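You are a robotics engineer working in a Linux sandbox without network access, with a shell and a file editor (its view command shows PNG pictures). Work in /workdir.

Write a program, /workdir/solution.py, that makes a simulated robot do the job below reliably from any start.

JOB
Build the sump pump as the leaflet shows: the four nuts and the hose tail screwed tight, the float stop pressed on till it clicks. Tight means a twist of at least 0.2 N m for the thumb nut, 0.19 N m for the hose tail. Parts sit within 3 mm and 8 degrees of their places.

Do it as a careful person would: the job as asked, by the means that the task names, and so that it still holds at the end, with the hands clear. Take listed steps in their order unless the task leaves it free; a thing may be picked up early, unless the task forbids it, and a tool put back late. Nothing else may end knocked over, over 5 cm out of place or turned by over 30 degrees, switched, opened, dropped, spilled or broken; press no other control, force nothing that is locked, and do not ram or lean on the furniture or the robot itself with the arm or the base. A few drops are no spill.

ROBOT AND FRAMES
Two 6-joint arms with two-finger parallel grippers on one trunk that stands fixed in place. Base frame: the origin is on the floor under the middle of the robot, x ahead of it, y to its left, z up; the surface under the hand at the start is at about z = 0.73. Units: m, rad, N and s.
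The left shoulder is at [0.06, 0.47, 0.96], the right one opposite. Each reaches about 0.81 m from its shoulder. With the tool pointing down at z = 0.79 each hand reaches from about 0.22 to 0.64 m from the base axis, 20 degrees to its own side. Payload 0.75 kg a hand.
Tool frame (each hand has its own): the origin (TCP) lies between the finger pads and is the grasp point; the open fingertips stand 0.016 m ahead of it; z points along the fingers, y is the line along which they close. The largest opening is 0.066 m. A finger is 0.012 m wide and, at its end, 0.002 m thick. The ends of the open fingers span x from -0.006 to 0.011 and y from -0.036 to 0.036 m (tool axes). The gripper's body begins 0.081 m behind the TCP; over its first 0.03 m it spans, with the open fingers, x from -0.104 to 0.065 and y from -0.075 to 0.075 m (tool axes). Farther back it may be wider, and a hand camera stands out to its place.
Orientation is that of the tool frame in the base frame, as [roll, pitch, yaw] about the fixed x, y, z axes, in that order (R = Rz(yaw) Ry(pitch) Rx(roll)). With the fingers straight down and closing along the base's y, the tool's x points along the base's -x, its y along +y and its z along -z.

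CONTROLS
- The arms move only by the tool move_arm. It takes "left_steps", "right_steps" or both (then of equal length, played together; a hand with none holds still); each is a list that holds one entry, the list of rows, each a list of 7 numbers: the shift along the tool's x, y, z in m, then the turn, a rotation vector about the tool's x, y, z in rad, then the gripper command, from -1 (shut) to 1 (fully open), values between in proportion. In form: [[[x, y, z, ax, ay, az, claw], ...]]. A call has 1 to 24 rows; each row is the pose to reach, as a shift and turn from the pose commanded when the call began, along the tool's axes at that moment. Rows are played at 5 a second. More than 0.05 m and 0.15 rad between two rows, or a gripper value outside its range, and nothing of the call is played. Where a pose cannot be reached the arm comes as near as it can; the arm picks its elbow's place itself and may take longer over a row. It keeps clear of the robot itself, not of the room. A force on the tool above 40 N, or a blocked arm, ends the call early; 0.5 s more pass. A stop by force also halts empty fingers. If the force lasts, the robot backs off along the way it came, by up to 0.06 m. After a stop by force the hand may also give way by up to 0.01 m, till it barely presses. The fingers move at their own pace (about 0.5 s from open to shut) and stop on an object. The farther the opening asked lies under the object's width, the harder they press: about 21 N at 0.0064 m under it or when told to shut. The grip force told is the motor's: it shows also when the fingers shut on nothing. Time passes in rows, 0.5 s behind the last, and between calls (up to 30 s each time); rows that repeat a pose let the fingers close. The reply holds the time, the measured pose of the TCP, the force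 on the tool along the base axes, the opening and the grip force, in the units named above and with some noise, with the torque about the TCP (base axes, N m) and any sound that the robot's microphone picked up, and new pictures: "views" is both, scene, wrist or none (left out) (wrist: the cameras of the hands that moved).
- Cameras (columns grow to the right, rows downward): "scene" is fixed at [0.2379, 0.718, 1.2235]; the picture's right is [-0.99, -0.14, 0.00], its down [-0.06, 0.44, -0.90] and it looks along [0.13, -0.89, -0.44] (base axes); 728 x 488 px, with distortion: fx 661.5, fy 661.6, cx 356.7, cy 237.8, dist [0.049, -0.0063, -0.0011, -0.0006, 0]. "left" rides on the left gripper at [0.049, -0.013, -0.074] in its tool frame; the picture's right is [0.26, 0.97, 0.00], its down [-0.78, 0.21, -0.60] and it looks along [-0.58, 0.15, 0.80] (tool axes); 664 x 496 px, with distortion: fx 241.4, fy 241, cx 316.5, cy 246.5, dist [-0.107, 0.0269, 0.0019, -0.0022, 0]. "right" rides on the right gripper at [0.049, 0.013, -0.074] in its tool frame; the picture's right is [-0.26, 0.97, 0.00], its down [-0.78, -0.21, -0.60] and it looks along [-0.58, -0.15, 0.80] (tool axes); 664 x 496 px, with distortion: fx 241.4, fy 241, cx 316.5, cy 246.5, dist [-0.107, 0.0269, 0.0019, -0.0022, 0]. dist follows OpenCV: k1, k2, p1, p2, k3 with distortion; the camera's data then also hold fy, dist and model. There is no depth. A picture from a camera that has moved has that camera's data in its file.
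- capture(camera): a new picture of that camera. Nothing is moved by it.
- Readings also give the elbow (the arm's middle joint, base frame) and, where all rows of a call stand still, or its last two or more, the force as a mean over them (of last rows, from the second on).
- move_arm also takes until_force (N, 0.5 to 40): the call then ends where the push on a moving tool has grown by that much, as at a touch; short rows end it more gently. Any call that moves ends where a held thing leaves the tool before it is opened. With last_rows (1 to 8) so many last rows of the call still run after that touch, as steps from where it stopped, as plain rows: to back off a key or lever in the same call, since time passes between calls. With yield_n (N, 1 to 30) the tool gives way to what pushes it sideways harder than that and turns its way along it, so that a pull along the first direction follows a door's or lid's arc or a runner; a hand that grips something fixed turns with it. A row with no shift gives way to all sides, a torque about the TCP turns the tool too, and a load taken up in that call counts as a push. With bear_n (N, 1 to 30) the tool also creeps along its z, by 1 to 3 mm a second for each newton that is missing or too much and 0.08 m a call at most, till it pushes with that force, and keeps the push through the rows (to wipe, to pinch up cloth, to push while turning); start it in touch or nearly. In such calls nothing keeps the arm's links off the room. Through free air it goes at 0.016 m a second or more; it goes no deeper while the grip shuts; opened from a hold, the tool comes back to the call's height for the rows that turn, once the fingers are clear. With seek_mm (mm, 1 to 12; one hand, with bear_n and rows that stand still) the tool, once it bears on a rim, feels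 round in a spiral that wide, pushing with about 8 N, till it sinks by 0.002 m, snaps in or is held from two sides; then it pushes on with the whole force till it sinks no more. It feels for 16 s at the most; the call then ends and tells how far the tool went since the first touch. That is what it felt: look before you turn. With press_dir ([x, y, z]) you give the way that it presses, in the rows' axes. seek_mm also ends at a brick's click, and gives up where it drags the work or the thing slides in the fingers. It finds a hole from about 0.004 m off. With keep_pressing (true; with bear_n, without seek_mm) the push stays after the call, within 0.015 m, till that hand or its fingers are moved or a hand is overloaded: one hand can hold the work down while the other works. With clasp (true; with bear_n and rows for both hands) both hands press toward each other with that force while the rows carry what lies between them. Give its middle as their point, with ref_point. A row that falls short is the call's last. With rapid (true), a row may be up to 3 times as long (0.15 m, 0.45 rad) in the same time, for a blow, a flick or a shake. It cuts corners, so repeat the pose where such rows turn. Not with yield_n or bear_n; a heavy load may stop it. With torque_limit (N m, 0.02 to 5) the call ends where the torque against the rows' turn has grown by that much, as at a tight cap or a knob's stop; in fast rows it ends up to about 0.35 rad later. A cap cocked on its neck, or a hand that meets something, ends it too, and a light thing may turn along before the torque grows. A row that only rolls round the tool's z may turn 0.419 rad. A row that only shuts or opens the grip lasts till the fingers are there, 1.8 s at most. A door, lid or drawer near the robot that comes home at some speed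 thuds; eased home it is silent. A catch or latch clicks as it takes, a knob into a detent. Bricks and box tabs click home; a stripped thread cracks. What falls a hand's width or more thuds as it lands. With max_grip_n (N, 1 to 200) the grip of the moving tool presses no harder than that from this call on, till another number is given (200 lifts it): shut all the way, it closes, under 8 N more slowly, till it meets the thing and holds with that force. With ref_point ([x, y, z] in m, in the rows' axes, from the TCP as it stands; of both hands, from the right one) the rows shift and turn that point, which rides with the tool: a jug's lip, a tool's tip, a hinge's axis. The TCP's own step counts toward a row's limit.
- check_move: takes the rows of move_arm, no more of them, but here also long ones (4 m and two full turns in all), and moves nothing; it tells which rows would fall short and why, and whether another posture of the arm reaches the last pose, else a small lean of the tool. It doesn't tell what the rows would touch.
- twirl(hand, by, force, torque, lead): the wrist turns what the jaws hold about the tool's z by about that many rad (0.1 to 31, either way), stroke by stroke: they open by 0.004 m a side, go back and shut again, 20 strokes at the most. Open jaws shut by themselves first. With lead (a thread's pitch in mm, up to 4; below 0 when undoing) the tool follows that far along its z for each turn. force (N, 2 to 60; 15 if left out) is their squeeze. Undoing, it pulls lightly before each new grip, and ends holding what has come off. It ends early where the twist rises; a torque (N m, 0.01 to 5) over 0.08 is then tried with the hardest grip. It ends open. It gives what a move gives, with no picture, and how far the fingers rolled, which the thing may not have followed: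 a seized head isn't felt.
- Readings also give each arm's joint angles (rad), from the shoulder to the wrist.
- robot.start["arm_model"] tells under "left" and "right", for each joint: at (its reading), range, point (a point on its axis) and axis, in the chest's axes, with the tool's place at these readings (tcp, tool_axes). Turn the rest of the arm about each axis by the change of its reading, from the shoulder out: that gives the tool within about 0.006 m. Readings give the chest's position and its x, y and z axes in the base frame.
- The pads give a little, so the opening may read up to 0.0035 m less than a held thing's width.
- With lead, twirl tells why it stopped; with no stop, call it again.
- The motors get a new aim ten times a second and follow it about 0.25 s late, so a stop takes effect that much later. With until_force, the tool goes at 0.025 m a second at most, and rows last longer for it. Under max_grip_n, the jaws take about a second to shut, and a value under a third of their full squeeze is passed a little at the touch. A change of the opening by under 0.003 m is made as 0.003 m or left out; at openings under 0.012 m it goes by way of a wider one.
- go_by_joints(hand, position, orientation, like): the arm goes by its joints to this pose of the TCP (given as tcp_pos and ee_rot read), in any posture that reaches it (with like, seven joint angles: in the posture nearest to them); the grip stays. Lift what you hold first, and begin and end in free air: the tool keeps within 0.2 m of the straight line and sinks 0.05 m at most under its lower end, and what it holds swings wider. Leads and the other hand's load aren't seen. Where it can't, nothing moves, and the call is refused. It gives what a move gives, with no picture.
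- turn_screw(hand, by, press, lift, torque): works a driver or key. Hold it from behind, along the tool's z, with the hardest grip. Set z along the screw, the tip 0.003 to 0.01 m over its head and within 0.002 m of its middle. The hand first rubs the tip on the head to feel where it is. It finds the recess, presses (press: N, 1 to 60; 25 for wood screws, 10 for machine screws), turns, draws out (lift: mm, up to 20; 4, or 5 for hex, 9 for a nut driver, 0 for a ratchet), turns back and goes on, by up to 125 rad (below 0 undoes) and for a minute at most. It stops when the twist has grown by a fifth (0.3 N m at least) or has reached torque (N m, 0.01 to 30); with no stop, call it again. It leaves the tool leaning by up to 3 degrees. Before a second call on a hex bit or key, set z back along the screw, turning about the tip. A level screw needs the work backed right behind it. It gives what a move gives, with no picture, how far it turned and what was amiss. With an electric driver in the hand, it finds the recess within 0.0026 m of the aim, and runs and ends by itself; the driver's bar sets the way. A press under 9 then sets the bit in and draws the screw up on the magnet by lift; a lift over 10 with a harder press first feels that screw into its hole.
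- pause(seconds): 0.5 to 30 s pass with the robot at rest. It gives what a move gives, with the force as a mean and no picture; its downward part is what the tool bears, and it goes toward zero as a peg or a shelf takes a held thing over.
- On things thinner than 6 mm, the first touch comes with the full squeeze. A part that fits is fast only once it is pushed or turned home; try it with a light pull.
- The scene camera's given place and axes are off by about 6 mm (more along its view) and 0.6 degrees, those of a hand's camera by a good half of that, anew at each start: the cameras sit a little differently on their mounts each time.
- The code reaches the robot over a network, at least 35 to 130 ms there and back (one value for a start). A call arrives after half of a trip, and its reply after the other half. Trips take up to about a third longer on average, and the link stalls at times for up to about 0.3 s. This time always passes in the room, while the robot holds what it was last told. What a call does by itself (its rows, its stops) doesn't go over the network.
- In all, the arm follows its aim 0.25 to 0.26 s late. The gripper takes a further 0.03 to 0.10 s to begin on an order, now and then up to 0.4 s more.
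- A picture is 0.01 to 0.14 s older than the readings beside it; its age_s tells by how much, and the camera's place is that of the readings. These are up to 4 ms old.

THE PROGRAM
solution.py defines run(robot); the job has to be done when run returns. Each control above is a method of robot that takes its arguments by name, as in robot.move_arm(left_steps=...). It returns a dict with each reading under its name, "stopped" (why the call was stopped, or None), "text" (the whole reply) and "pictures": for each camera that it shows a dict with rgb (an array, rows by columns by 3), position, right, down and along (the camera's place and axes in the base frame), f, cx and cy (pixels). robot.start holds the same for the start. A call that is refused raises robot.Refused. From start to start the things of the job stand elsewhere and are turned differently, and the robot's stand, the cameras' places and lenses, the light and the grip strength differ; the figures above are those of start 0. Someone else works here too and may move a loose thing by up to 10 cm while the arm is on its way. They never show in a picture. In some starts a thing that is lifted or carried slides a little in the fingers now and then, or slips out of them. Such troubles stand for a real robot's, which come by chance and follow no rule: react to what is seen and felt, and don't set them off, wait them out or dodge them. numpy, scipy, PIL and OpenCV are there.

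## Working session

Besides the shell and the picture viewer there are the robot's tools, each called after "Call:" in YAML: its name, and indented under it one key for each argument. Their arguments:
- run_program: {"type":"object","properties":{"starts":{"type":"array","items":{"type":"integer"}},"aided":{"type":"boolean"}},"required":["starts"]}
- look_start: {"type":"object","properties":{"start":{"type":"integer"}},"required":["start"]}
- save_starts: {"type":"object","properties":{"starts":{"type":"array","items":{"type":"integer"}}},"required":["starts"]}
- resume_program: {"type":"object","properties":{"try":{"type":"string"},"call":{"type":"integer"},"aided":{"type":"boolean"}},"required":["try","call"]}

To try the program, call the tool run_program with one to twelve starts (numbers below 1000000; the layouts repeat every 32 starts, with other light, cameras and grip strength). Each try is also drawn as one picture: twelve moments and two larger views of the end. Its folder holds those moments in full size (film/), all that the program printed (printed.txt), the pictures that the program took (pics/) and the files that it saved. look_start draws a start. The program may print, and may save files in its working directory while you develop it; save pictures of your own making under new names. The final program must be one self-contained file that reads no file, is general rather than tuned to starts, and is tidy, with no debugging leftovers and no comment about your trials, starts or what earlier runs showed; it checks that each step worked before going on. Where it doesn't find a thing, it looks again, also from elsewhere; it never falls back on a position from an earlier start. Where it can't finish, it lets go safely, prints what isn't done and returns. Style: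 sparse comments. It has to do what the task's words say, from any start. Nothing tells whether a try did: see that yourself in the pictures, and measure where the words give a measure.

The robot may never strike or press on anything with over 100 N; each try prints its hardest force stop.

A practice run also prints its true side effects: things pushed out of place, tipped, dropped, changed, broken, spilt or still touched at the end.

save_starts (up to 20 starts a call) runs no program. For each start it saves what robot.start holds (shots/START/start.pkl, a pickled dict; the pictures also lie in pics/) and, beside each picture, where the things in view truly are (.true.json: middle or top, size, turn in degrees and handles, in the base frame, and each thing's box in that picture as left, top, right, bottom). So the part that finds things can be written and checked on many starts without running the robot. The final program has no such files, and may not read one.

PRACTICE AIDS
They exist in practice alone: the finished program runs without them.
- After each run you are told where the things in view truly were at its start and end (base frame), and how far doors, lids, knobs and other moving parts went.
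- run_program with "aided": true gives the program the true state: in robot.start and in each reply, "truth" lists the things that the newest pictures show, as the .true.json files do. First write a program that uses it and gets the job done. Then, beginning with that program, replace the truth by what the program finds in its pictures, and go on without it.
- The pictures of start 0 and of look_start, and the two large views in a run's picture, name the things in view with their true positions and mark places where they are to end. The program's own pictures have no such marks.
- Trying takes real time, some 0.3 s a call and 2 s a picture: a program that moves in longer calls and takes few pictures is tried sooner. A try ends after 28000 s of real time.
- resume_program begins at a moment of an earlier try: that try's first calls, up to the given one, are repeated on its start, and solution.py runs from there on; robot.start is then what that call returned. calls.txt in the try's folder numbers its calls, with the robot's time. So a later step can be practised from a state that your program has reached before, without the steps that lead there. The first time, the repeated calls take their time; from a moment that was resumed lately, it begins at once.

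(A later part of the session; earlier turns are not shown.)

Call:
run_program:
  starts: [4,8,5,27,13,18,11,14,23,24,31,12]
  aided: true

```text
start 4: the program ran to its end; ended at 170 s after 100 calls; force stops 0; side effects: none; picture: runs/040_start4/film.png
truly, at the start (base frame, m): pump foot middle [0.453, 0.025, 0.794], turned -90.0 degrees; inlet screen middle [0.598, 0.15, 0.75], turned -90.0 degrees; ceramic shaft middle [0.598, 0.08, 0.779], turned -90.0 degrees; thrust bush middle [0.526, 0.171, 0.746], turned 131.0 degrees; pump casing middle [0.565, 0.292, 0.764], turned 108.0 degrees; impeller middle [0.324, 0.067, 0.764], turned 19.0 degrees; casing seal middle [0.593, -0.13, 0.754], turned -90.0 degrees; pump motor middle [0.573, -0.303, 0.781], turned 81.0 degrees; stud washer middle [0.453, 0.192, 0.751], turned -90.0 degrees; stud washer middle [0.453, 0.244, 0.751], turned -90.0 degrees; stud washer middle [0.398, 0.192, 0.751], turned -90.0 degrees; stud washer middle [0.398, 0.244, 0.751], turned -90.0 degrees; check valve middle [0.289, 0.154, 0.737], turned -78.0 degrees; switch float middle [0.284, -0.332, 0.751], turned 87.0 degrees; thumb nut middle [0.324, -0.062, 0.749], turned -24.0 degrees; thumb nut middle [0.507, -0.188, 0.749], turned -52.0 degrees
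truly, at the end (base frame, m): pump foot middle [0.453, 0.026, 0.794], turned -90.0 degrees; inlet screen middle [0.598, 0.15, 0.75], turned -90.0 degrees; ceramic shaft middle [0.598, 0.08, 0.779], turned -90.0 degrees; thrust bush middle [0.526, 0.171, 0.746], turned 131.0 degrees; pump casing middle [0.565, 0.292, 0.764], turned 108.0 degrees; impeller middle [0.324, 0.067, 0.764], turned 19.0 degrees; casing seal middle [0.593, -0.13, 0.754], turned -90.0 degrees; pump motor middle [0.573, -0.303, 0.781], turned 81.0 degrees; stud washer middle [0.453, 0.192, 0.751], turned -90.0 degrees; stud washer middle [0.453, 0.244, 0.751], turned -90.0 degrees; stud washer middle [0.398, 0.192, 0.751], turned -90.0 degrees; stud washer middle [0.398, 0.244, 0.751], turned -90.0 degrees; check valve middle [0.289, 0.154, 0.737], turned -78.0 degrees; switch float middle [0.284, -0.332, 0.751], turned 87.0 degrees; thumb nut middle [0.324, -0.062, 0.749], turned -24.0 degrees; thumb nut middle [0.507, -0.188, 0.749], turned -52.0 degrees
Stopped: the fingers missed the pump foot.
Not done: ceramic shaft, inlet screen, thrust bush, pump casing, impeller, casing seal, pump motor, stud washer, stud washer, stud washer, stud washer, thumb nut, thumb nut, thumb nut, thumb nut, check valve, hose tail, switch float, float stop

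start 8: the program ran to its end; ended at 323 s after 191 calls; force stops 0; side effects: none; picture: runs/040_start8/film.png
truly, at the start (base frame, m): pump foot middle [0.361, -0.008, 0.794], turned -175.0 degrees; inlet screen middle [0.356, 0.122, 0.75], turned 129.0 degrees; ceramic shaft middle [0.548, 0.08, 0.779], turned -90.0 degrees; thrust bush middle [0.588, 0.06, 0.746], turned 162.0 degrees; pump casing middle [0.57, 0.348, 0.764], turned -140.0 degrees; impeller middle [0.282, -0.196, 0.764], turned -73.0 degrees; casing seal middle [0.543, -0.13, 0.754], turned -90.0 degrees; pump motor middle [0.529, -0.31, 0.781], turned -74.0 degrees; stud washer middle [0.403, 0.192, 0.751], turned -90.0 degrees; stud washer middle [0.403, 0.244, 0.751], turned -90.0 degrees; stud washer middle [0.348, 0.192, 0.751], turned -90.0 degrees; stud washer middle [0.348, 0.244, 0.751], turned -90.0 degrees; check valve middle [0.246, 0.122, 0.737], turned -43.0 degrees; switch float middle [0.369, -0.325, 0.76], turned -135.0 degrees; thumb nut middle [0.568, -0.017, 0.749], turned 127.0 degrees; thumb nut middle [0.448, 0.124, 0.749], turned 17.0 degrees
truly, at the end (base frame, m): pump foot middle [0.361, -0.008, 0.794], turned -175.0 degrees; inlet screen middle [0.356, 0.122, 0.75], turned 129.0 degrees; ceramic shaft middle [0.548, 0.08, 0.779], turned -90.0 degrees; thrust bush middle [0.588, 0.06, 0.746], turned 162.0 degrees; pump casing middle [0.331, -0.012, 0.794], turned -175.0 degrees; impeller middle [0.282, -0.196, 0.764], turned -73.0 degrees; casing seal middle [0.543, -0.13, 0.754], turned -90.0 degrees; pump motor middle [0.529, -0.31, 0.781], turned -74.0 degrees; stud washer middle [0.403, 0.192, 0.751], turned -90.0 degrees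; stud washer middle [0.403, 0.244, 0.751], turned -90.0 degrees; stud washer middle [0.348, 0.192, 0.751], turned -90.0 degrees; stud washer middle [0.348, 0.244, 0.751], turned -90.0 degrees; check valve middle [0.528, 0.438, 0.737], turned -70.0 degrees; switch float middle [0.369, -0.325, 0.76], turned -135.0 degrees; thumb nut middle [0.568, -0.017, 0.749], turned 127.0 degrees; thumb nut middle [0.448, 0.124, 0.749], turned 17.0 degrees
abort trouble191

start 5: the program ran to its end; ended at 381 s after 244 calls; force stops 0; side effects: sp tail is still touched; picture: runs/040_start5/film.png
truly, at the start (base frame, m): pump foot middle [0.453, -0.175, 0.794], turned -90.0 degrees; inlet screen middle [0.329, -0.089, 0.75], turned 39.0 degrees; ceramic shaft middle [0.598, -0.12, 0.779], turned -90.0 degrees; thrust bush middle [0.601, -0.328, 0.746], turned 19.0 degrees; pump casing middle [0.558, 0.095, 0.764], turned -90.0 degrees; impeller middle [0.617, -0.18, 0.764], turned 38.0 degrees; casing seal middle [0.593, -0.33, 0.754], turned -90.0 degrees; pump motor middle [0.596, -0.506, 0.781], turned -93.0 degrees; stud washer middle [0.453, -0.008, 0.751], turned -90.0 degrees; stud washer middle [0.453, 0.044, 0.751], turned -90.0 degrees; stud washer middle [0.398, -0.008, 0.751], turned -90.0 degrees; stud washer middle [0.398, 0.044, 0.751], turned -90.0 degrees; check valve middle [0.401, 0.181, 0.759], turned -103.0 degrees; switch float middle [0.433, -0.616, 0.751], turned -2.0 degrees; thumb nut middle [0.551, -0.212, 0.749], turned -106.0 degrees; thumb nut middle [0.627, -0.266, 0.749], turned -88.0 degrees
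truly, at the end (base frame, m): pump foot middle [0.453, -0.175, 0.794], turned -90.0 degrees; inlet screen middle [0.329, -0.089, 0.75], turned 39.0 degrees; ceramic shaft middle [0.598, -0.12, 0.779], turned -90.0 degrees; thrust bush middle [0.601, -0.328, 0.746], turned 19.0 degrees; pump casing middle [0.453, -0.205, 0.794], turned -89.0 degrees; impeller middle [0.617, -0.18, 0.764], turned 38.0 degrees; casing seal middle [0.593, -0.33, 0.754], turned -90.0 degrees; pump motor middle [0.596, -0.506, 0.781], turned -93.0 degrees; stud washer middle [0.453, 0.044, 0.751], turned -90.0 degrees; stud washer middle [0.398, -0.008, 0.751], turned -90.0 degrees; stud washer middle [0.398, 0.044, 0.751], turned -90.0 degrees; check valve middle [0.454, -0.268, 0.809], turned -147.0 degrees; switch float middle [0.433, -0.616, 0.751], turned -2.0 degrees; thumb nut middle [0.551, -0.212, 0.749], turned -106.0 degrees; thumb nut middle [0.627, -0.266, 0.749], turned -88.0 degrees; thumb nut middle [0.477, -0.402, 0.749], turned 180.0 degrees
abort trouble244

start 27: the program ran to its end; ended at 292 s after 196 calls; force stops 0; side effects: none; picture: runs/040_start27/film.png
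truly, at the start (base frame, m): pump foot middle [0.386, 0.036, 0.793], turned -175.0 degrees; inlet screen middle [0.597, 0.106, 0.75], turned -90.0 degrees; ceramic shaft middle [0.597, 0.036, 0.779], turned -90.0 degrees; thrust bush middle [0.507, -0.124, 0.746], turned -112.0 degrees; pump casing middle [0.497, 0.37, 0.764], turned -92.0 degrees; impeller middle [0.431, -0.087, 0.764], turned -180.0 degrees; casing seal middle [0.592, -0.174, 0.754], turned -90.0 degrees; pump motor middle [0.495, -0.432, 0.78], turned 41.0 degrees; stud washer middle [0.452, 0.149, 0.751], turned -90.0 degrees; stud washer middle [0.452, 0.201, 0.751], turned -90.0 degrees; stud washer middle [0.397, 0.149, 0.751], turned -90.0 degrees; stud washer middle [0.397, 0.201, 0.751], turned -90.0 degrees; check valve middle [0.349, 0.158, 0.759], turned 0.0 degrees; switch float middle [0.521, -0.177, 0.76], turned -21.0 degrees; thumb nut middle [0.651, -0.32, 0.739], turned -9.0 degrees; thumb nut middle [0.307, -0.204, 0.743], turned 94.0 degrees
truly, at the end (base frame, m): pump foot middle [0.386, 0.036, 0.793], turned -174.0 degrees; inlet screen middle [0.597, 0.106, 0.75], turned -90.0 degrees; ceramic shaft middle [0.597, 0.036, 0.779], turned -90.0 degrees; thrust bush middle [0.507, -0.124, 0.746], turned -112.0 degrees; pump casing middle [0.356, 0.033, 0.792], turned -174.0 degrees; impeller middle [0.431, -0.087, 0.764], turned -180.0 degrees; casing seal middle [0.592, -0.174, 0.754], turned -90.0 degrees; pump motor middle [0.495, -0.432, 0.78], turned 41.0 degrees; stud washer middle [0.452, 0.149, 0.751], turned -90.0 degrees; stud washer middle [0.452, 0.201, 0.751], turned -90.0 degrees; stud washer middle [0.397, 0.149, 0.751], turned -90.0 degrees; stud washer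 middle [0.397, 0.201, 0.751], turned -90.0 degrees; switch float middle [0.521, -0.178, 0.76], turned -21.0 degrees; thumb nut middle [0.651, -0.32, 0.739], turned -10.0 degrees; thumb nut middle [0.307, -0.204, 0.743], turned 94.0 degrees; thumb nut middle [0.313, -0.352, 0.742], turned -162.0 degrees
abort trouble196

start 13: the program ran to its end; ended at 173 s after 97 calls; force stops 0; side effects: none; picture: runs/040_start13/film.png
truly, at the start (base frame, m): pump foot middle [0.506, -0.16, 0.794], turned 82.0 degrees; inlet screen middle [0.362, 0.051, 0.747], turned 116.0 degrees; ceramic shaft middle [0.648, -0.12, 0.779], turned -90.0 degrees; thrust bush middle [0.571, 0.034, 0.746], turned -166.0 degrees; pump casing middle [0.661, 0.169, 0.764], turned 50.0 degrees; impeller middle [0.377, -0.254, 0.764], turned 48.0 degrees; casing seal middle [0.643, -0.33, 0.754], turned -90.0 degrees; pump motor middle [0.683, -0.477, 0.781], turned 163.0 degrees; stud washer middle [0.503, -0.008, 0.751], turned -90.0 degrees; stud washer middle [0.503, 0.044, 0.751], turned -90.0 degrees; stud washer middle [0.448, -0.008, 0.751], turned -90.0 degrees; stud washer middle [0.448, 0.044, 0.751], turned -90.0 degrees; check valve middle [0.363, -0.127, 0.747], turned -13.0 degrees; switch float middle [0.528, -0.541, 0.76], turned 52.0 degrees; thumb nut middle [0.381, -0.418, 0.749], turned -128.0 degrees; thumb nut middle [0.437, -0.471, 0.749], turned -93.0 degrees
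truly, at the end (base frame, m): pump foot middle [0.506, -0.16, 0.794], turned 82.0 degrees; inlet screen middle [0.362, 0.051, 0.747], turned 116.0 degrees; ceramic shaft middle [0.648, -0.12, 0.779], turned -90.0 degrees; thrust bush middle [0.571, 0.034, 0.746], turned -166.0 degrees; pump casing middle [0.661, 0.169, 0.764], turned 50.0 degrees; impeller middle [0.377, -0.254, 0.764], turned 48.0 degrees; casing seal middle [0.643, -0.33, 0.754], turned -90.0 degrees; pump motor middle [0.683, -0.477, 0.781], turned 163.0 degrees; stud washer middle [0.503, -0.008, 0.751], turned -90.0 degrees; stud washer middle [0.503, 0.044, 0.751], turned -90.0 degrees; stud washer middle [0.448, -0.008, 0.751], turned -90.0 degrees; stud washer middle [0.448, 0.044, 0.751], turned -90.0 degrees; check valve middle [0.363, -0.127, 0.747], turned -13.0 degrees; switch float middle [0.528, -0.541, 0.76], turned 52.0 degrees; thumb nut middle [0.381, -0.418, 0.749], turned -128.0 degrees; thumb nut middle [0.437, -0.471, 0.749], turned -93.0 degrees
Stopped: the fingers missed the pump foot.
Not done: ceramic shaft, inlet screen, thrust bush, pump casing, impeller, casing seal, pump motor, stud washer, stud washer, stud washer, stud washer, thumb nut, thumb nut, thumb nut, thumb nut, check valve, hose tail, switch float, float stop

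start 18: the program ran to its end; ended at 152 s after 92 calls; force stops 0; side effects: none; picture: runs/040_start18/film.png
truly, at the start (base frame, m): pump foot middle [0.403, -0.075, 0.794], turned -90.0 degrees; inlet screen middle [0.529, 0.049, 0.75], turned -180.0 degrees; ceramic shaft middle [0.548, -0.02, 0.779], turned -90.0 degrees; thrust bush middle [0.31, 0.037, 0.746], turned 178.0 degrees; pump casing middle [0.519, 0.192, 0.764], turned -109.0 degrees; impeller middle [0.543, -0.14, 0.764], turned -90.0 degrees; casing seal middle [0.543, -0.23, 0.754], turned -90.0 degrees; pump motor middle [0.513, -0.365, 0.781], turned -90.0 degrees; stud washer middle [0.403, 0.092, 0.751], turned -90.0 degrees; stud washer middle [0.403, 0.144, 0.751], turned -90.0 degrees; stud washer middle [0.348, 0.092, 0.751], turned -90.0 degrees; stud washer middle [0.348, 0.144, 0.751], turned -90.0 degrees; check valve middle [0.233, 0.216, 0.737], turned -102.0 degrees; switch float middle [0.47, -0.475, 0.76], turned 127.0 degrees; thumb nut middle [0.383, -0.459, 0.749], turned 74.0 degrees; thumb nut middle [0.264, -0.221, 0.742], turned 66.0 degrees
truly, at the end (base frame, m): pump foot middle [0.403, -0.075, 0.794], turned -90.0 degrees; inlet screen middle [0.529, 0.049, 0.75], turned -180.0 degrees; ceramic shaft middle [0.548, -0.02, 0.779], turned -90.0 degrees; thrust bush middle [0.31, 0.037, 0.746], turned 178.0 degrees; pump casing middle [0.519, 0.192, 0.764], turned -109.0 degrees; impeller middle [0.543, -0.14, 0.764], turned -90.0 degrees; casing seal middle [0.543, -0.23, 0.754], turned -90.0 degrees; pump motor middle [0.513, -0.365, 0.781], turned -90.0 degrees; stud washer middle [0.403, 0.092, 0.751], turned -90.0 degrees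; stud washer middle [0.403, 0.144, 0.751], turned -90.0 degrees; stud washer middle [0.348, 0.092, 0.751], turned -90.0 degrees; stud washer middle [0.348, 0.144, 0.751], turned -90.0 degrees; check valve middle [0.233, 0.216, 0.737], turned -102.0 degrees; switch float middle [0.47, -0.475, 0.76], turned 127.0 degrees; thumb nut middle [0.383, -0.459, 0.749], turned 74.0 degrees; thumb nut middle [0.264, -0.221, 0.742], turned 66.0 degrees
Stopped: the fingers missed the pump foot.
Not done: ceramic shaft, inlet screen, thrust bush, pump casing, impeller, casing seal, pump motor, stud washer, stud washer, stud washer, stud washer, thumb nut, thumb nut, thumb nut, thumb nut, check valve, hose tail, switch float, float stop

start 11: the program ran to its end; ended at 617 s after 404 calls; force stops 0; side effects: none; picture: runs/040_start11/film.png
truly, at the start (base frame, m): pump foot middle [0.357, -0.026, 0.794], turned 70.0 degrees; inlet screen middle [0.517, 0.17, 0.75], turned 90.0 degrees; ceramic shaft middle [0.592, 0.024, 0.779], turned -90.0 degrees; thrust bush middle [0.355, -0.229, 0.746], turned 11.0 degrees; pump casing middle [0.587, 0.318, 0.764], turned -92.0 degrees; impeller middle [0.604, -0.107, 0.764], turned -10.0 degrees; casing seal middle [0.587, -0.186, 0.754], turned -90.0 degrees; pump motor middle [0.626, -0.322, 0.781], turned 177.0 degrees; stud washer middle [0.447, 0.136, 0.751], turned -90.0 degrees; stud washer middle [0.447, 0.188, 0.751], turned -90.0 degrees; stud washer middle [0.392, 0.136, 0.751], turned -90.0 degrees; stud washer middle [0.392, 0.188, 0.751], turned -90.0 degrees; check valve middle [0.363, 0.314, 0.759], turned 141.0 degrees; switch float middle [0.512, -0.137, 0.76], turned -90.0 degrees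; thumb nut middle [0.457, -0.445, 0.741], turned 40.0 degrees; thumb nut middle [0.303, -0.384, 0.743], turned 88.0 degrees
truly, at the end (base frame, m): pump foot middle [0.359, -0.026, 0.794], turned 70.0 degrees; inlet screen middle [0.517, 0.17, 0.75], turned 90.0 degrees; ceramic shaft middle [0.592, 0.024, 0.779], turned -90.0 degrees; thrust bush middle [0.355, -0.229, 0.746], turned 11.0 degrees; pump casing middle [0.369, 0.002, 0.794], turned 70.0 degrees; casing seal middle [0.587, -0.186, 0.754], turned -90.0 degrees; pump motor middle [0.361, -0.021, 0.835], turned 70.0 degrees; stud washer middle [0.389, -0.081, 0.803], turned -38.0 degrees; stud washer middle [0.333, 0.039, 0.803], turned -125.0 degrees; stud washer middle [0.301, -0.049, 0.803], turned -21.0 degrees; check valve middle [0.363, 0.314, 0.759], turned 141.0 degrees; switch float middle [0.512, -0.137, 0.76], turned -90.0 degrees; thumb nut middle [0.457, -0.445, 0.74], turned 46.0 degrees; thumb nut middle [0.303, -0.384, 0.743], turned 88.0 degrees; thumb nut middle [0.565, -0.042, 0.749], turned -123.0 degrees; thumb nut middle [0.42, 0.007, 0.811], turned 134.0 degrees
The pump is built.

start 14: the program ran to its end; ended at 158 s after 94 calls; force stops 0; side effects: none; picture: runs/040_start14/film.png
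truly, at the start (base frame, m): pump foot middle [0.481, -0.099, 0.794], turned -87.0 degrees; inlet screen middle [0.529, 0.101, 0.75], turned -173.0 degrees; ceramic shaft middle [0.622, -0.036, 0.779], turned -87.0 degrees; thrust bush middle [0.579, -0.085, 0.746], turned 113.0 degrees; pump casing middle [0.663, 0.212, 0.763], turned -87.0 degrees; impeller middle [0.488, -0.283, 0.764], turned -180.0 degrees; casing seal middle [0.629, -0.246, 0.754], turned -87.0 degrees; pump motor middle [0.644, -0.44, 0.781], turned 66.0 degrees; stud washer middle [0.472, 0.068, 0.751], turned -87.0 degrees; stud washer middle [0.469, 0.12, 0.751], turned -87.0 degrees; stud washer middle [0.417, 0.065, 0.751], turned -87.0 degrees; stud washer middle [0.414, 0.117, 0.751], turned -87.0 degrees; check valve middle [0.487, 0.246, 0.759], turned -69.0 degrees; switch float middle [0.469, -0.395, 0.76], turned 150.0 degrees; thumb nut middle [0.38, -0.09, 0.749], turned 92.0 degrees; thumb nut middle [0.353, -0.37, 0.743], turned 91.0 degrees
truly, at the end (base frame, m): pump foot middle [0.481, -0.099, 0.794], turned -87.0 degrees; inlet screen middle [0.529, 0.101, 0.75], turned -173.0 degrees; ceramic shaft middle [0.622, -0.036, 0.779], turned -87.0 degrees; thrust bush middle [0.579, -0.085, 0.746], turned 113.0 degrees; pump casing middle [0.663, 0.212, 0.763], turned -87.0 degrees; impeller middle [0.489, -0.283, 0.764], turned -180.0 degrees; pump motor middle [0.644, -0.44, 0.781], turned 66.0 degrees; stud washer middle [0.472, 0.068, 0.751], turned -87.0 degrees; stud washer middle [0.469, 0.12, 0.751], turned -87.0 degrees; stud washer middle [0.417, 0.065, 0.751], turned -87.0 degrees; stud washer middle [0.414, 0.117, 0.751], turned -87.0 degrees; check valve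 middle [0.487, 0.246, 0.759], turned -69.0 degrees; switch float middle [0.469, -0.395, 0.76], turned 150.0 degrees; thumb nut middle [0.38, -0.09, 0.749], turned 92.0 degrees; thumb nut middle [0.353, -0.37, 0.743], turned 91.0 degrees; thumb nut middle [0.362, 0.034, 0.749], turned 138.0 degrees
Stopped: the fingers missed the pump foot.
Not done: ceramic shaft, inlet screen, thrust bush, pump casing, impeller, casing seal, pump motor, stud washer, stud washer, stud washer, stud washer, thumb nut, thumb nut, thumb nut, thumb nut, check valve, hose tail, switch float, float stop

start 23: the program ran to its end; ended at 162 s after 95 calls; force stops 0; side effects: none; picture: runs/040_start23/film.png
truly, at the start (base frame, m): pump foot middle [0.46, -0.102, 0.794], turned 10.0 degrees; inlet screen middle [0.627, 0.102, 0.75], turned -17.0 degrees; ceramic shaft middle [0.648, 0.03, 0.779], turned -90.0 degrees; thrust bush middle [0.381, 0.105, 0.746], turned -31.0 degrees; pump casing middle [0.645, 0.303, 0.764], turned 129.0 degrees; impeller middle [0.659, -0.057, 0.764], turned 99.0 degrees; casing seal middle [0.643, -0.18, 0.754], turned -90.0 degrees; pump motor middle [0.63, -0.317, 0.781], turned 0.0 degrees; stud washer middle [0.503, 0.142, 0.751], turned -90.0 degrees; stud washer middle [0.503, 0.194, 0.751], turned -90.0 degrees; stud washer middle [0.448, 0.142, 0.751], turned -90.0 degrees; stud washer middle [0.448, 0.194, 0.751], turned -90.0 degrees; check valve middle [0.54, 0.132, 0.759], turned 47.0 degrees; switch float middle [0.355, -0.232, 0.753], turned -15.0 degrees; thumb nut middle [0.436, -0.444, 0.743], turned -178.0 degrees; thumb nut middle [0.418, -0.354, 0.749], turned -179.0 degrees
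truly, at the end (base frame, m): pump foot middle [0.46, -0.102, 0.794], turned 10.0 degrees; inlet screen middle [0.627, 0.102, 0.75], turned -17.0 degrees; ceramic shaft middle [0.648, 0.03, 0.779], turned -90.0 degrees; thrust bush middle [0.381, 0.105, 0.746], turned -31.0 degrees; pump casing middle [0.645, 0.303, 0.764], turned 129.0 degrees; impeller middle [0.659, -0.057, 0.764], turned 99.0 degrees; casing seal middle [0.643, -0.18, 0.754], turned -90.0 degrees; pump motor middle [0.63, -0.317, 0.781], turned 0.0 degrees; stud washer middle [0.503, 0.142, 0.751], turned -90.0 degrees; stud washer middle [0.503, 0.194, 0.751], turned -90.0 degrees; stud washer middle [0.448, 0.142, 0.751], turned -90.0 degrees; stud washer middle [0.448, 0.194, 0.751], turned -90.0 degrees; check valve middle [0.54, 0.132, 0.759], turned 47.0 degrees; switch float middle [0.355, -0.232, 0.753], turned -15.0 degrees; thumb nut middle [0.436, -0.444, 0.743], turned -178.0 degrees; thumb nut middle [0.418, -0.354, 0.749], turned -179.0 degrees
Stopped: the fingers missed the pump foot.
Not done: ceramic shaft, inlet screen, thrust bush, pump casing, impeller, casing seal, pump motor, stud washer, stud washer, stud washer, stud washer, thumb nut, thumb nut, thumb nut, thumb nut, check valve, hose tail, switch float, float stop

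start 24: the program ran to its end; ended at 168 s after 101 calls; force stops 0; side effects: none; picture: runs/040_start24/film.png
truly, at the start (base frame, m): pump foot middle [0.491, 0.035, 0.794], turned -91.0 degrees; inlet screen middle [0.637, 0.159, 0.75], turned -91.0 degrees; ceramic shaft middle [0.637, 0.089, 0.779], turned -91.0 degrees; thrust bush middle [0.353, -0.166, 0.738], turned -91.0 degrees; pump casing middle [0.65, 0.376, 0.764], turned -61.0 degrees; impeller middle [0.631, -0.031, 0.764], turned -91.0 degrees; casing seal middle [0.63, -0.121, 0.754], turned -91.0 degrees; pump motor middle [0.657, -0.29, 0.781], turned 50.0 degrees; stud washer middle [0.493, 0.202, 0.751], turned -91.0 degrees; stud washer middle [0.493, 0.254, 0.751], turned -91.0 degrees; stud washer middle [0.438, 0.203, 0.751], turned -91.0 degrees; stud washer middle [0.438, 0.255, 0.751], turned -91.0 degrees; check valve middle [0.372, 0.244, 0.759], turned -53.0 degrees; switch float middle [0.49, -0.18, 0.76], turned -90.0 degrees; thumb nut middle [0.487, -0.241, 0.749], turned -158.0 degrees; thumb nut middle [0.378, -0.088, 0.749], turned 12.0 degrees
truly, at the end (base frame, m): pump foot middle [0.491, 0.036, 0.794], turned -91.0 degrees; inlet screen middle [0.637, 0.159, 0.75], turned -91.0 degrees; ceramic shaft middle [0.637, 0.089, 0.779], turned -91.0 degrees; thrust bush middle [0.353, -0.166, 0.738], turned -91.0 degrees; pump casing middle [0.65, 0.376, 0.764], turned -61.0 degrees; impeller middle [0.631, -0.031, 0.764], turned -91.0 degrees; casing seal middle [0.63, -0.121, 0.754], turned -91.0 degrees; pump motor middle [0.657, -0.29, 0.781], turned 50.0 degrees; stud washer middle [0.493, 0.202, 0.751], turned -91.0 degrees; stud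 washer middle [0.493, 0.254, 0.751], turned -91.0 degrees; stud washer middle [0.438, 0.203, 0.751], turned -91.0 degrees; stud washer middle [0.438, 0.255, 0.751], turned -91.0 degrees; check valve middle [0.372, 0.244, 0.759], turned -53.0 degrees; switch float middle [0.49, -0.18, 0.76], turned -90.0 degrees; thumb nut middle [0.487, -0.241, 0.749], turned -158.0 degrees; thumb nut middle [0.378, -0.088, 0.749], turned 12.0 degrees
Stopped: the fingers missed the pump foot.
Not done: ceramic shaft, inlet screen, thrust bush, pump casing, impeller, casing seal, pump motor, stud washer, stud washer, stud washer, stud washer, thumb nut, thumb nut, thumb nut, thumb nut, check valve, hose tail, switch float, float stop

start 31: the program ran to its end; ended at 158 s after 94 calls; force stops 0; side effects: none; picture: runs/040_start31/film.png
truly, at the start (base frame, m): pump foot middle [0.493, -0.087, 0.794], turned -89.0 degrees; inlet screen middle [0.362, 0.017, 0.75], turned 108.0 degrees; ceramic shaft middle [0.637, -0.029, 0.779], turned -89.0 degrees; thrust bush middle [0.594, 0.135, 0.746], turned 73.0 degrees; pump casing middle [0.649, 0.261, 0.764], turned 110.0 degrees; impeller middle [0.442, -0.254, 0.764], turned -125.0 degrees; casing seal middle [0.635, -0.239, 0.754], turned -89.0 degrees; pump motor middle [0.602, -0.358, 0.781], turned -9.0 degrees; stud washer middle [0.49, 0.08, 0.751], turned -89.0 degrees; stud washer middle [0.489, 0.132, 0.751], turned -89.0 degrees; stud washer middle [0.435, 0.079, 0.751], turned -89.0 degrees; stud washer middle [0.434, 0.131, 0.751], turned -89.0 degrees; check valve middle [0.373, 0.251, 0.759], turned 114.0 degrees; switch float middle [0.376, -0.111, 0.76], turned -64.0 degrees; thumb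 nut middle [0.657, -0.122, 0.749], turned -155.0 degrees; thumb nut middle [0.595, -0.122, 0.749], turned 85.0 degrees
truly, at the end (base frame, m): pump foot middle [0.493, -0.087, 0.794], turned -89.0 degrees; inlet screen middle [0.362, 0.017, 0.75], turned 108.0 degrees; ceramic shaft middle [0.637, -0.029, 0.779], turned -89.0 degrees; thrust bush middle [0.594, 0.135, 0.746], turned 73.0 degrees; pump casing middle [0.649, 0.261, 0.764], turned 110.0 degrees; impeller middle [0.442, -0.254, 0.764], turned -125.0 degrees; casing seal middle [0.635, -0.239, 0.754], turned -89.0 degrees; pump motor middle [0.602, -0.358, 0.781], turned -9.0 degrees; stud washer middle [0.49, 0.08, 0.751], turned -89.0 degrees; stud washer middle [0.489, 0.132, 0.751], turned -89.0 degrees; stud washer middle [0.435, 0.079, 0.751], turned -89.0 degrees; stud washer middle [0.434, 0.131, 0.751], turned -89.0 degrees; check valve middle [0.373, 0.251, 0.759], turned 114.0 degrees; switch float middle [0.376, -0.111, 0.76], turned -64.0 degrees; thumb nut middle [0.657, -0.122, 0.749], turned -155.0 degrees; thumb nut middle [0.595, -0.122, 0.749], turned 85.0 degrees
Stopped: the fingers missed the pump foot.
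Not done: ceramic shaft, inlet screen, thrust bush, pump casing, impeller, casing seal, pump motor, stud washer, stud washer, stud washer, stud washer, thumb nut, thumb nut, thumb nut, thumb nut, check valve, hose tail, switch float, float stop

start 12: the program ran to its end; ended at 420 s after 260 calls; force stops 0; side effects: sp motor is still touched; sp washer1 is still touched; picture: runs/040_start12/film.png
truly, at the start (base frame, m): pump foot middle [0.494, 0.006, 0.794], turned -91.0 degrees; inlet screen middle [0.643, 0.127, 0.75], turned -91.0 degrees; ceramic shaft middle [0.641, 0.057, 0.779], turned -91.0 degrees; thrust bush middle [0.637, -0.267, 0.746], turned -176.0 degrees; pump casing middle [0.631, 0.326, 0.764], turned -151.0 degrees; impeller middle [0.629, -0.012, 0.764], turned -3.0 degrees; casing seal middle [0.63, -0.153, 0.754], turned -91.0 degrees; pump motor middle [0.538, -0.315, 0.781], turned 85.0 degrees; stud washer middle [0.499, 0.173, 0.751], turned -91.0 degrees; stud washer middle [0.5, 0.225, 0.751], turned -91.0 degrees; stud washer middle [0.444, 0.174, 0.751], turned -91.0 degrees; stud washer middle [0.445, 0.226, 0.751], turned -91.0 degrees; check valve middle [0.471, 0.377, 0.759], turned 91.0 degrees; switch float middle [0.362, -0.28, 0.76], turned 113.0 degrees; thumb nut middle [0.447, -0.217, 0.749], turned 139.0 degrees; thumb nut middle [0.538, -0.178, 0.749], turned -117.0 degrees
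truly, at the end (base frame, m): pump foot middle [0.493, 0.005, 0.794], turned -90.0 degrees; inlet screen middle [0.643, 0.127, 0.75], turned -91.0 degrees; ceramic shaft middle [0.641, 0.057, 0.779], turned -91.0 degrees; thrust bush middle [0.637, -0.267, 0.746], turned -176.0 degrees; pump casing middle [0.493, -0.025, 0.794], turned -90.0 degrees; impeller middle [0.629, -0.012, 0.764], turned -3.0 degrees; casing seal middle [0.63, -0.153, 0.754], turned -91.0 degrees; pump motor middle [0.492, 0.0, 0.835], turned -91.0 degrees; stud washer middle [0.54, -0.047, 0.814], turned -19.0 degrees; stud washer middle [0.5, 0.225, 0.751], turned -91.0 degrees; stud washer middle [0.444, 0.174, 0.751], turned -91.0 degrees; stud washer middle [0.445, 0.226, 0.751], turned -91.0 degrees; check valve middle [0.471, 0.377, 0.759], turned 91.0 degrees; switch float middle [0.362, -0.28, 0.76], turned 113.0 degrees; thumb nut middle [0.447, -0.217, 0.749], turned 139.0 degrees; thumb nut middle [0.538, -0.178, 0.749], turned -117.0 degrees
abort trouble260
```

```bash
cd /workdir && ls && ls src dev && wc -l src/* && python3 dev/sum.py 040 | head -150
```

```text
dev
final.py
old
pics
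runs
shots
solution.py
src
start0
tools_truth.py
dev:
__pycache__
base0.py
build.py
cam.py
closeups.py
collect1.py
collect2.py
collect3.py
data.py
det.py
det2.py
ed.py
errfit.py
far.py
finger_geo.py
fits.py
foot_g.pkl
foot_geo.py
full.py
geo.py
hooks.py
lib.py
mont.py
offline.py
plan1.py
plan2.py
plot.py
put1.py
rec.py
sagfit.py
seed0.py
sum.py
xarm.py

src:
a_geom.py
b_shape.py
c_vision.py
d_kin.py
e_hand.py
f_parts.py
g_find.py
h_foot.py
i_bench.py
j_handling.py
k_fitting.py
   101 src/a_geom.py
   195 src/b_shape.py
   182 src/c_vision.py
    49 src/d_kin.py
   267 src/e_hand.py
   133 src/f_parts.py
   232 src/g_find.py
    77 src/h_foot.py
   217 src/i_bench.py
   255 src/j_handling.py
   360 src/k_fitting.py
  2068 total
040_start4 last survey@57 t102 real181 cpu14 |  | T71(the fingers missed the pump foot),T85(the fingers missed the pump foot),T98(the fingers missed the pump foot)
040_start5 last 15valve@155 t253 real423 cpu21 | 15valve@155:R | R,!222,T222(the right arm: out of reach),!233,T233(the right arm: out of reach),!235,T235(the right arm: out of reach),!244,T244(the right arm: out of reach),ABORT
040_start8 last 14nut@101 t162 real289 cpu14 |  | R,T138(the check valve has been moved),T150(the fingers missed the check valve),insp154,T174(the fingers missed the check valve),T191(the fingers missed the check valve),ABORT
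040_start11 last 18stop@403 t612 real1196 cpu38 | 08washer@228:R 14nut@403:3/40/-0.1 | 
040_start12 last 06motor@159 t264 real426 cpu20 | 03casing@111:T58(the pump casing is not where it was),insp62 | R,w,w,T221(the stud washer does not go in),w,w,w,T241(the stud washer does not go in),w,w,T260(the stud washer does not go in),ABORT
040_start13 last survey@57 t103 real184 cpu12 |  | T72(the fingers missed the pump foot),T84(the fingers missed the pump foot),T94(the fingers missed the pump foot)
040_start14 last survey@54 t98 real159 cpu10 |  | T68(the fingers missed the pump foot),T81(the fingers missed the pump foot),T93(the fingers missed the pump foot)
040_start18 last survey@53 t94 real175 cpu14 |  | T66(the fingers missed the pump foot),T78(the fingers missed the pump foot),T91(the fingers missed the pump foot)
040_start23 last survey@56 t100 real181 cpu13 |  | T69(the fingers missed the pump foot),T82(the fingers missed the pump foot),T94(the fingers missed the pump foot)
040_start24 last survey@57 t100 real162 cpu13 |  | T72(the fingers missed the pump foot),T86(the fingers missed the pump foot),T99(the fingers missed the pump foot)
040_start27 last 15valve@128 t190 real315 cpu18 |  | T138(the hose tail is not where it was),T148(the hose tail is not where it was),!194,T194(the right arm: out of reach),!196,T196(the right arm: out of reach),ABORT
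040_start31 last survey@54 t98 real158 cpu11 |  | T68(the fingers missed the pump foot),T81(the fingers missed the pump foot),T93(the fingers missed the pump foot)
```

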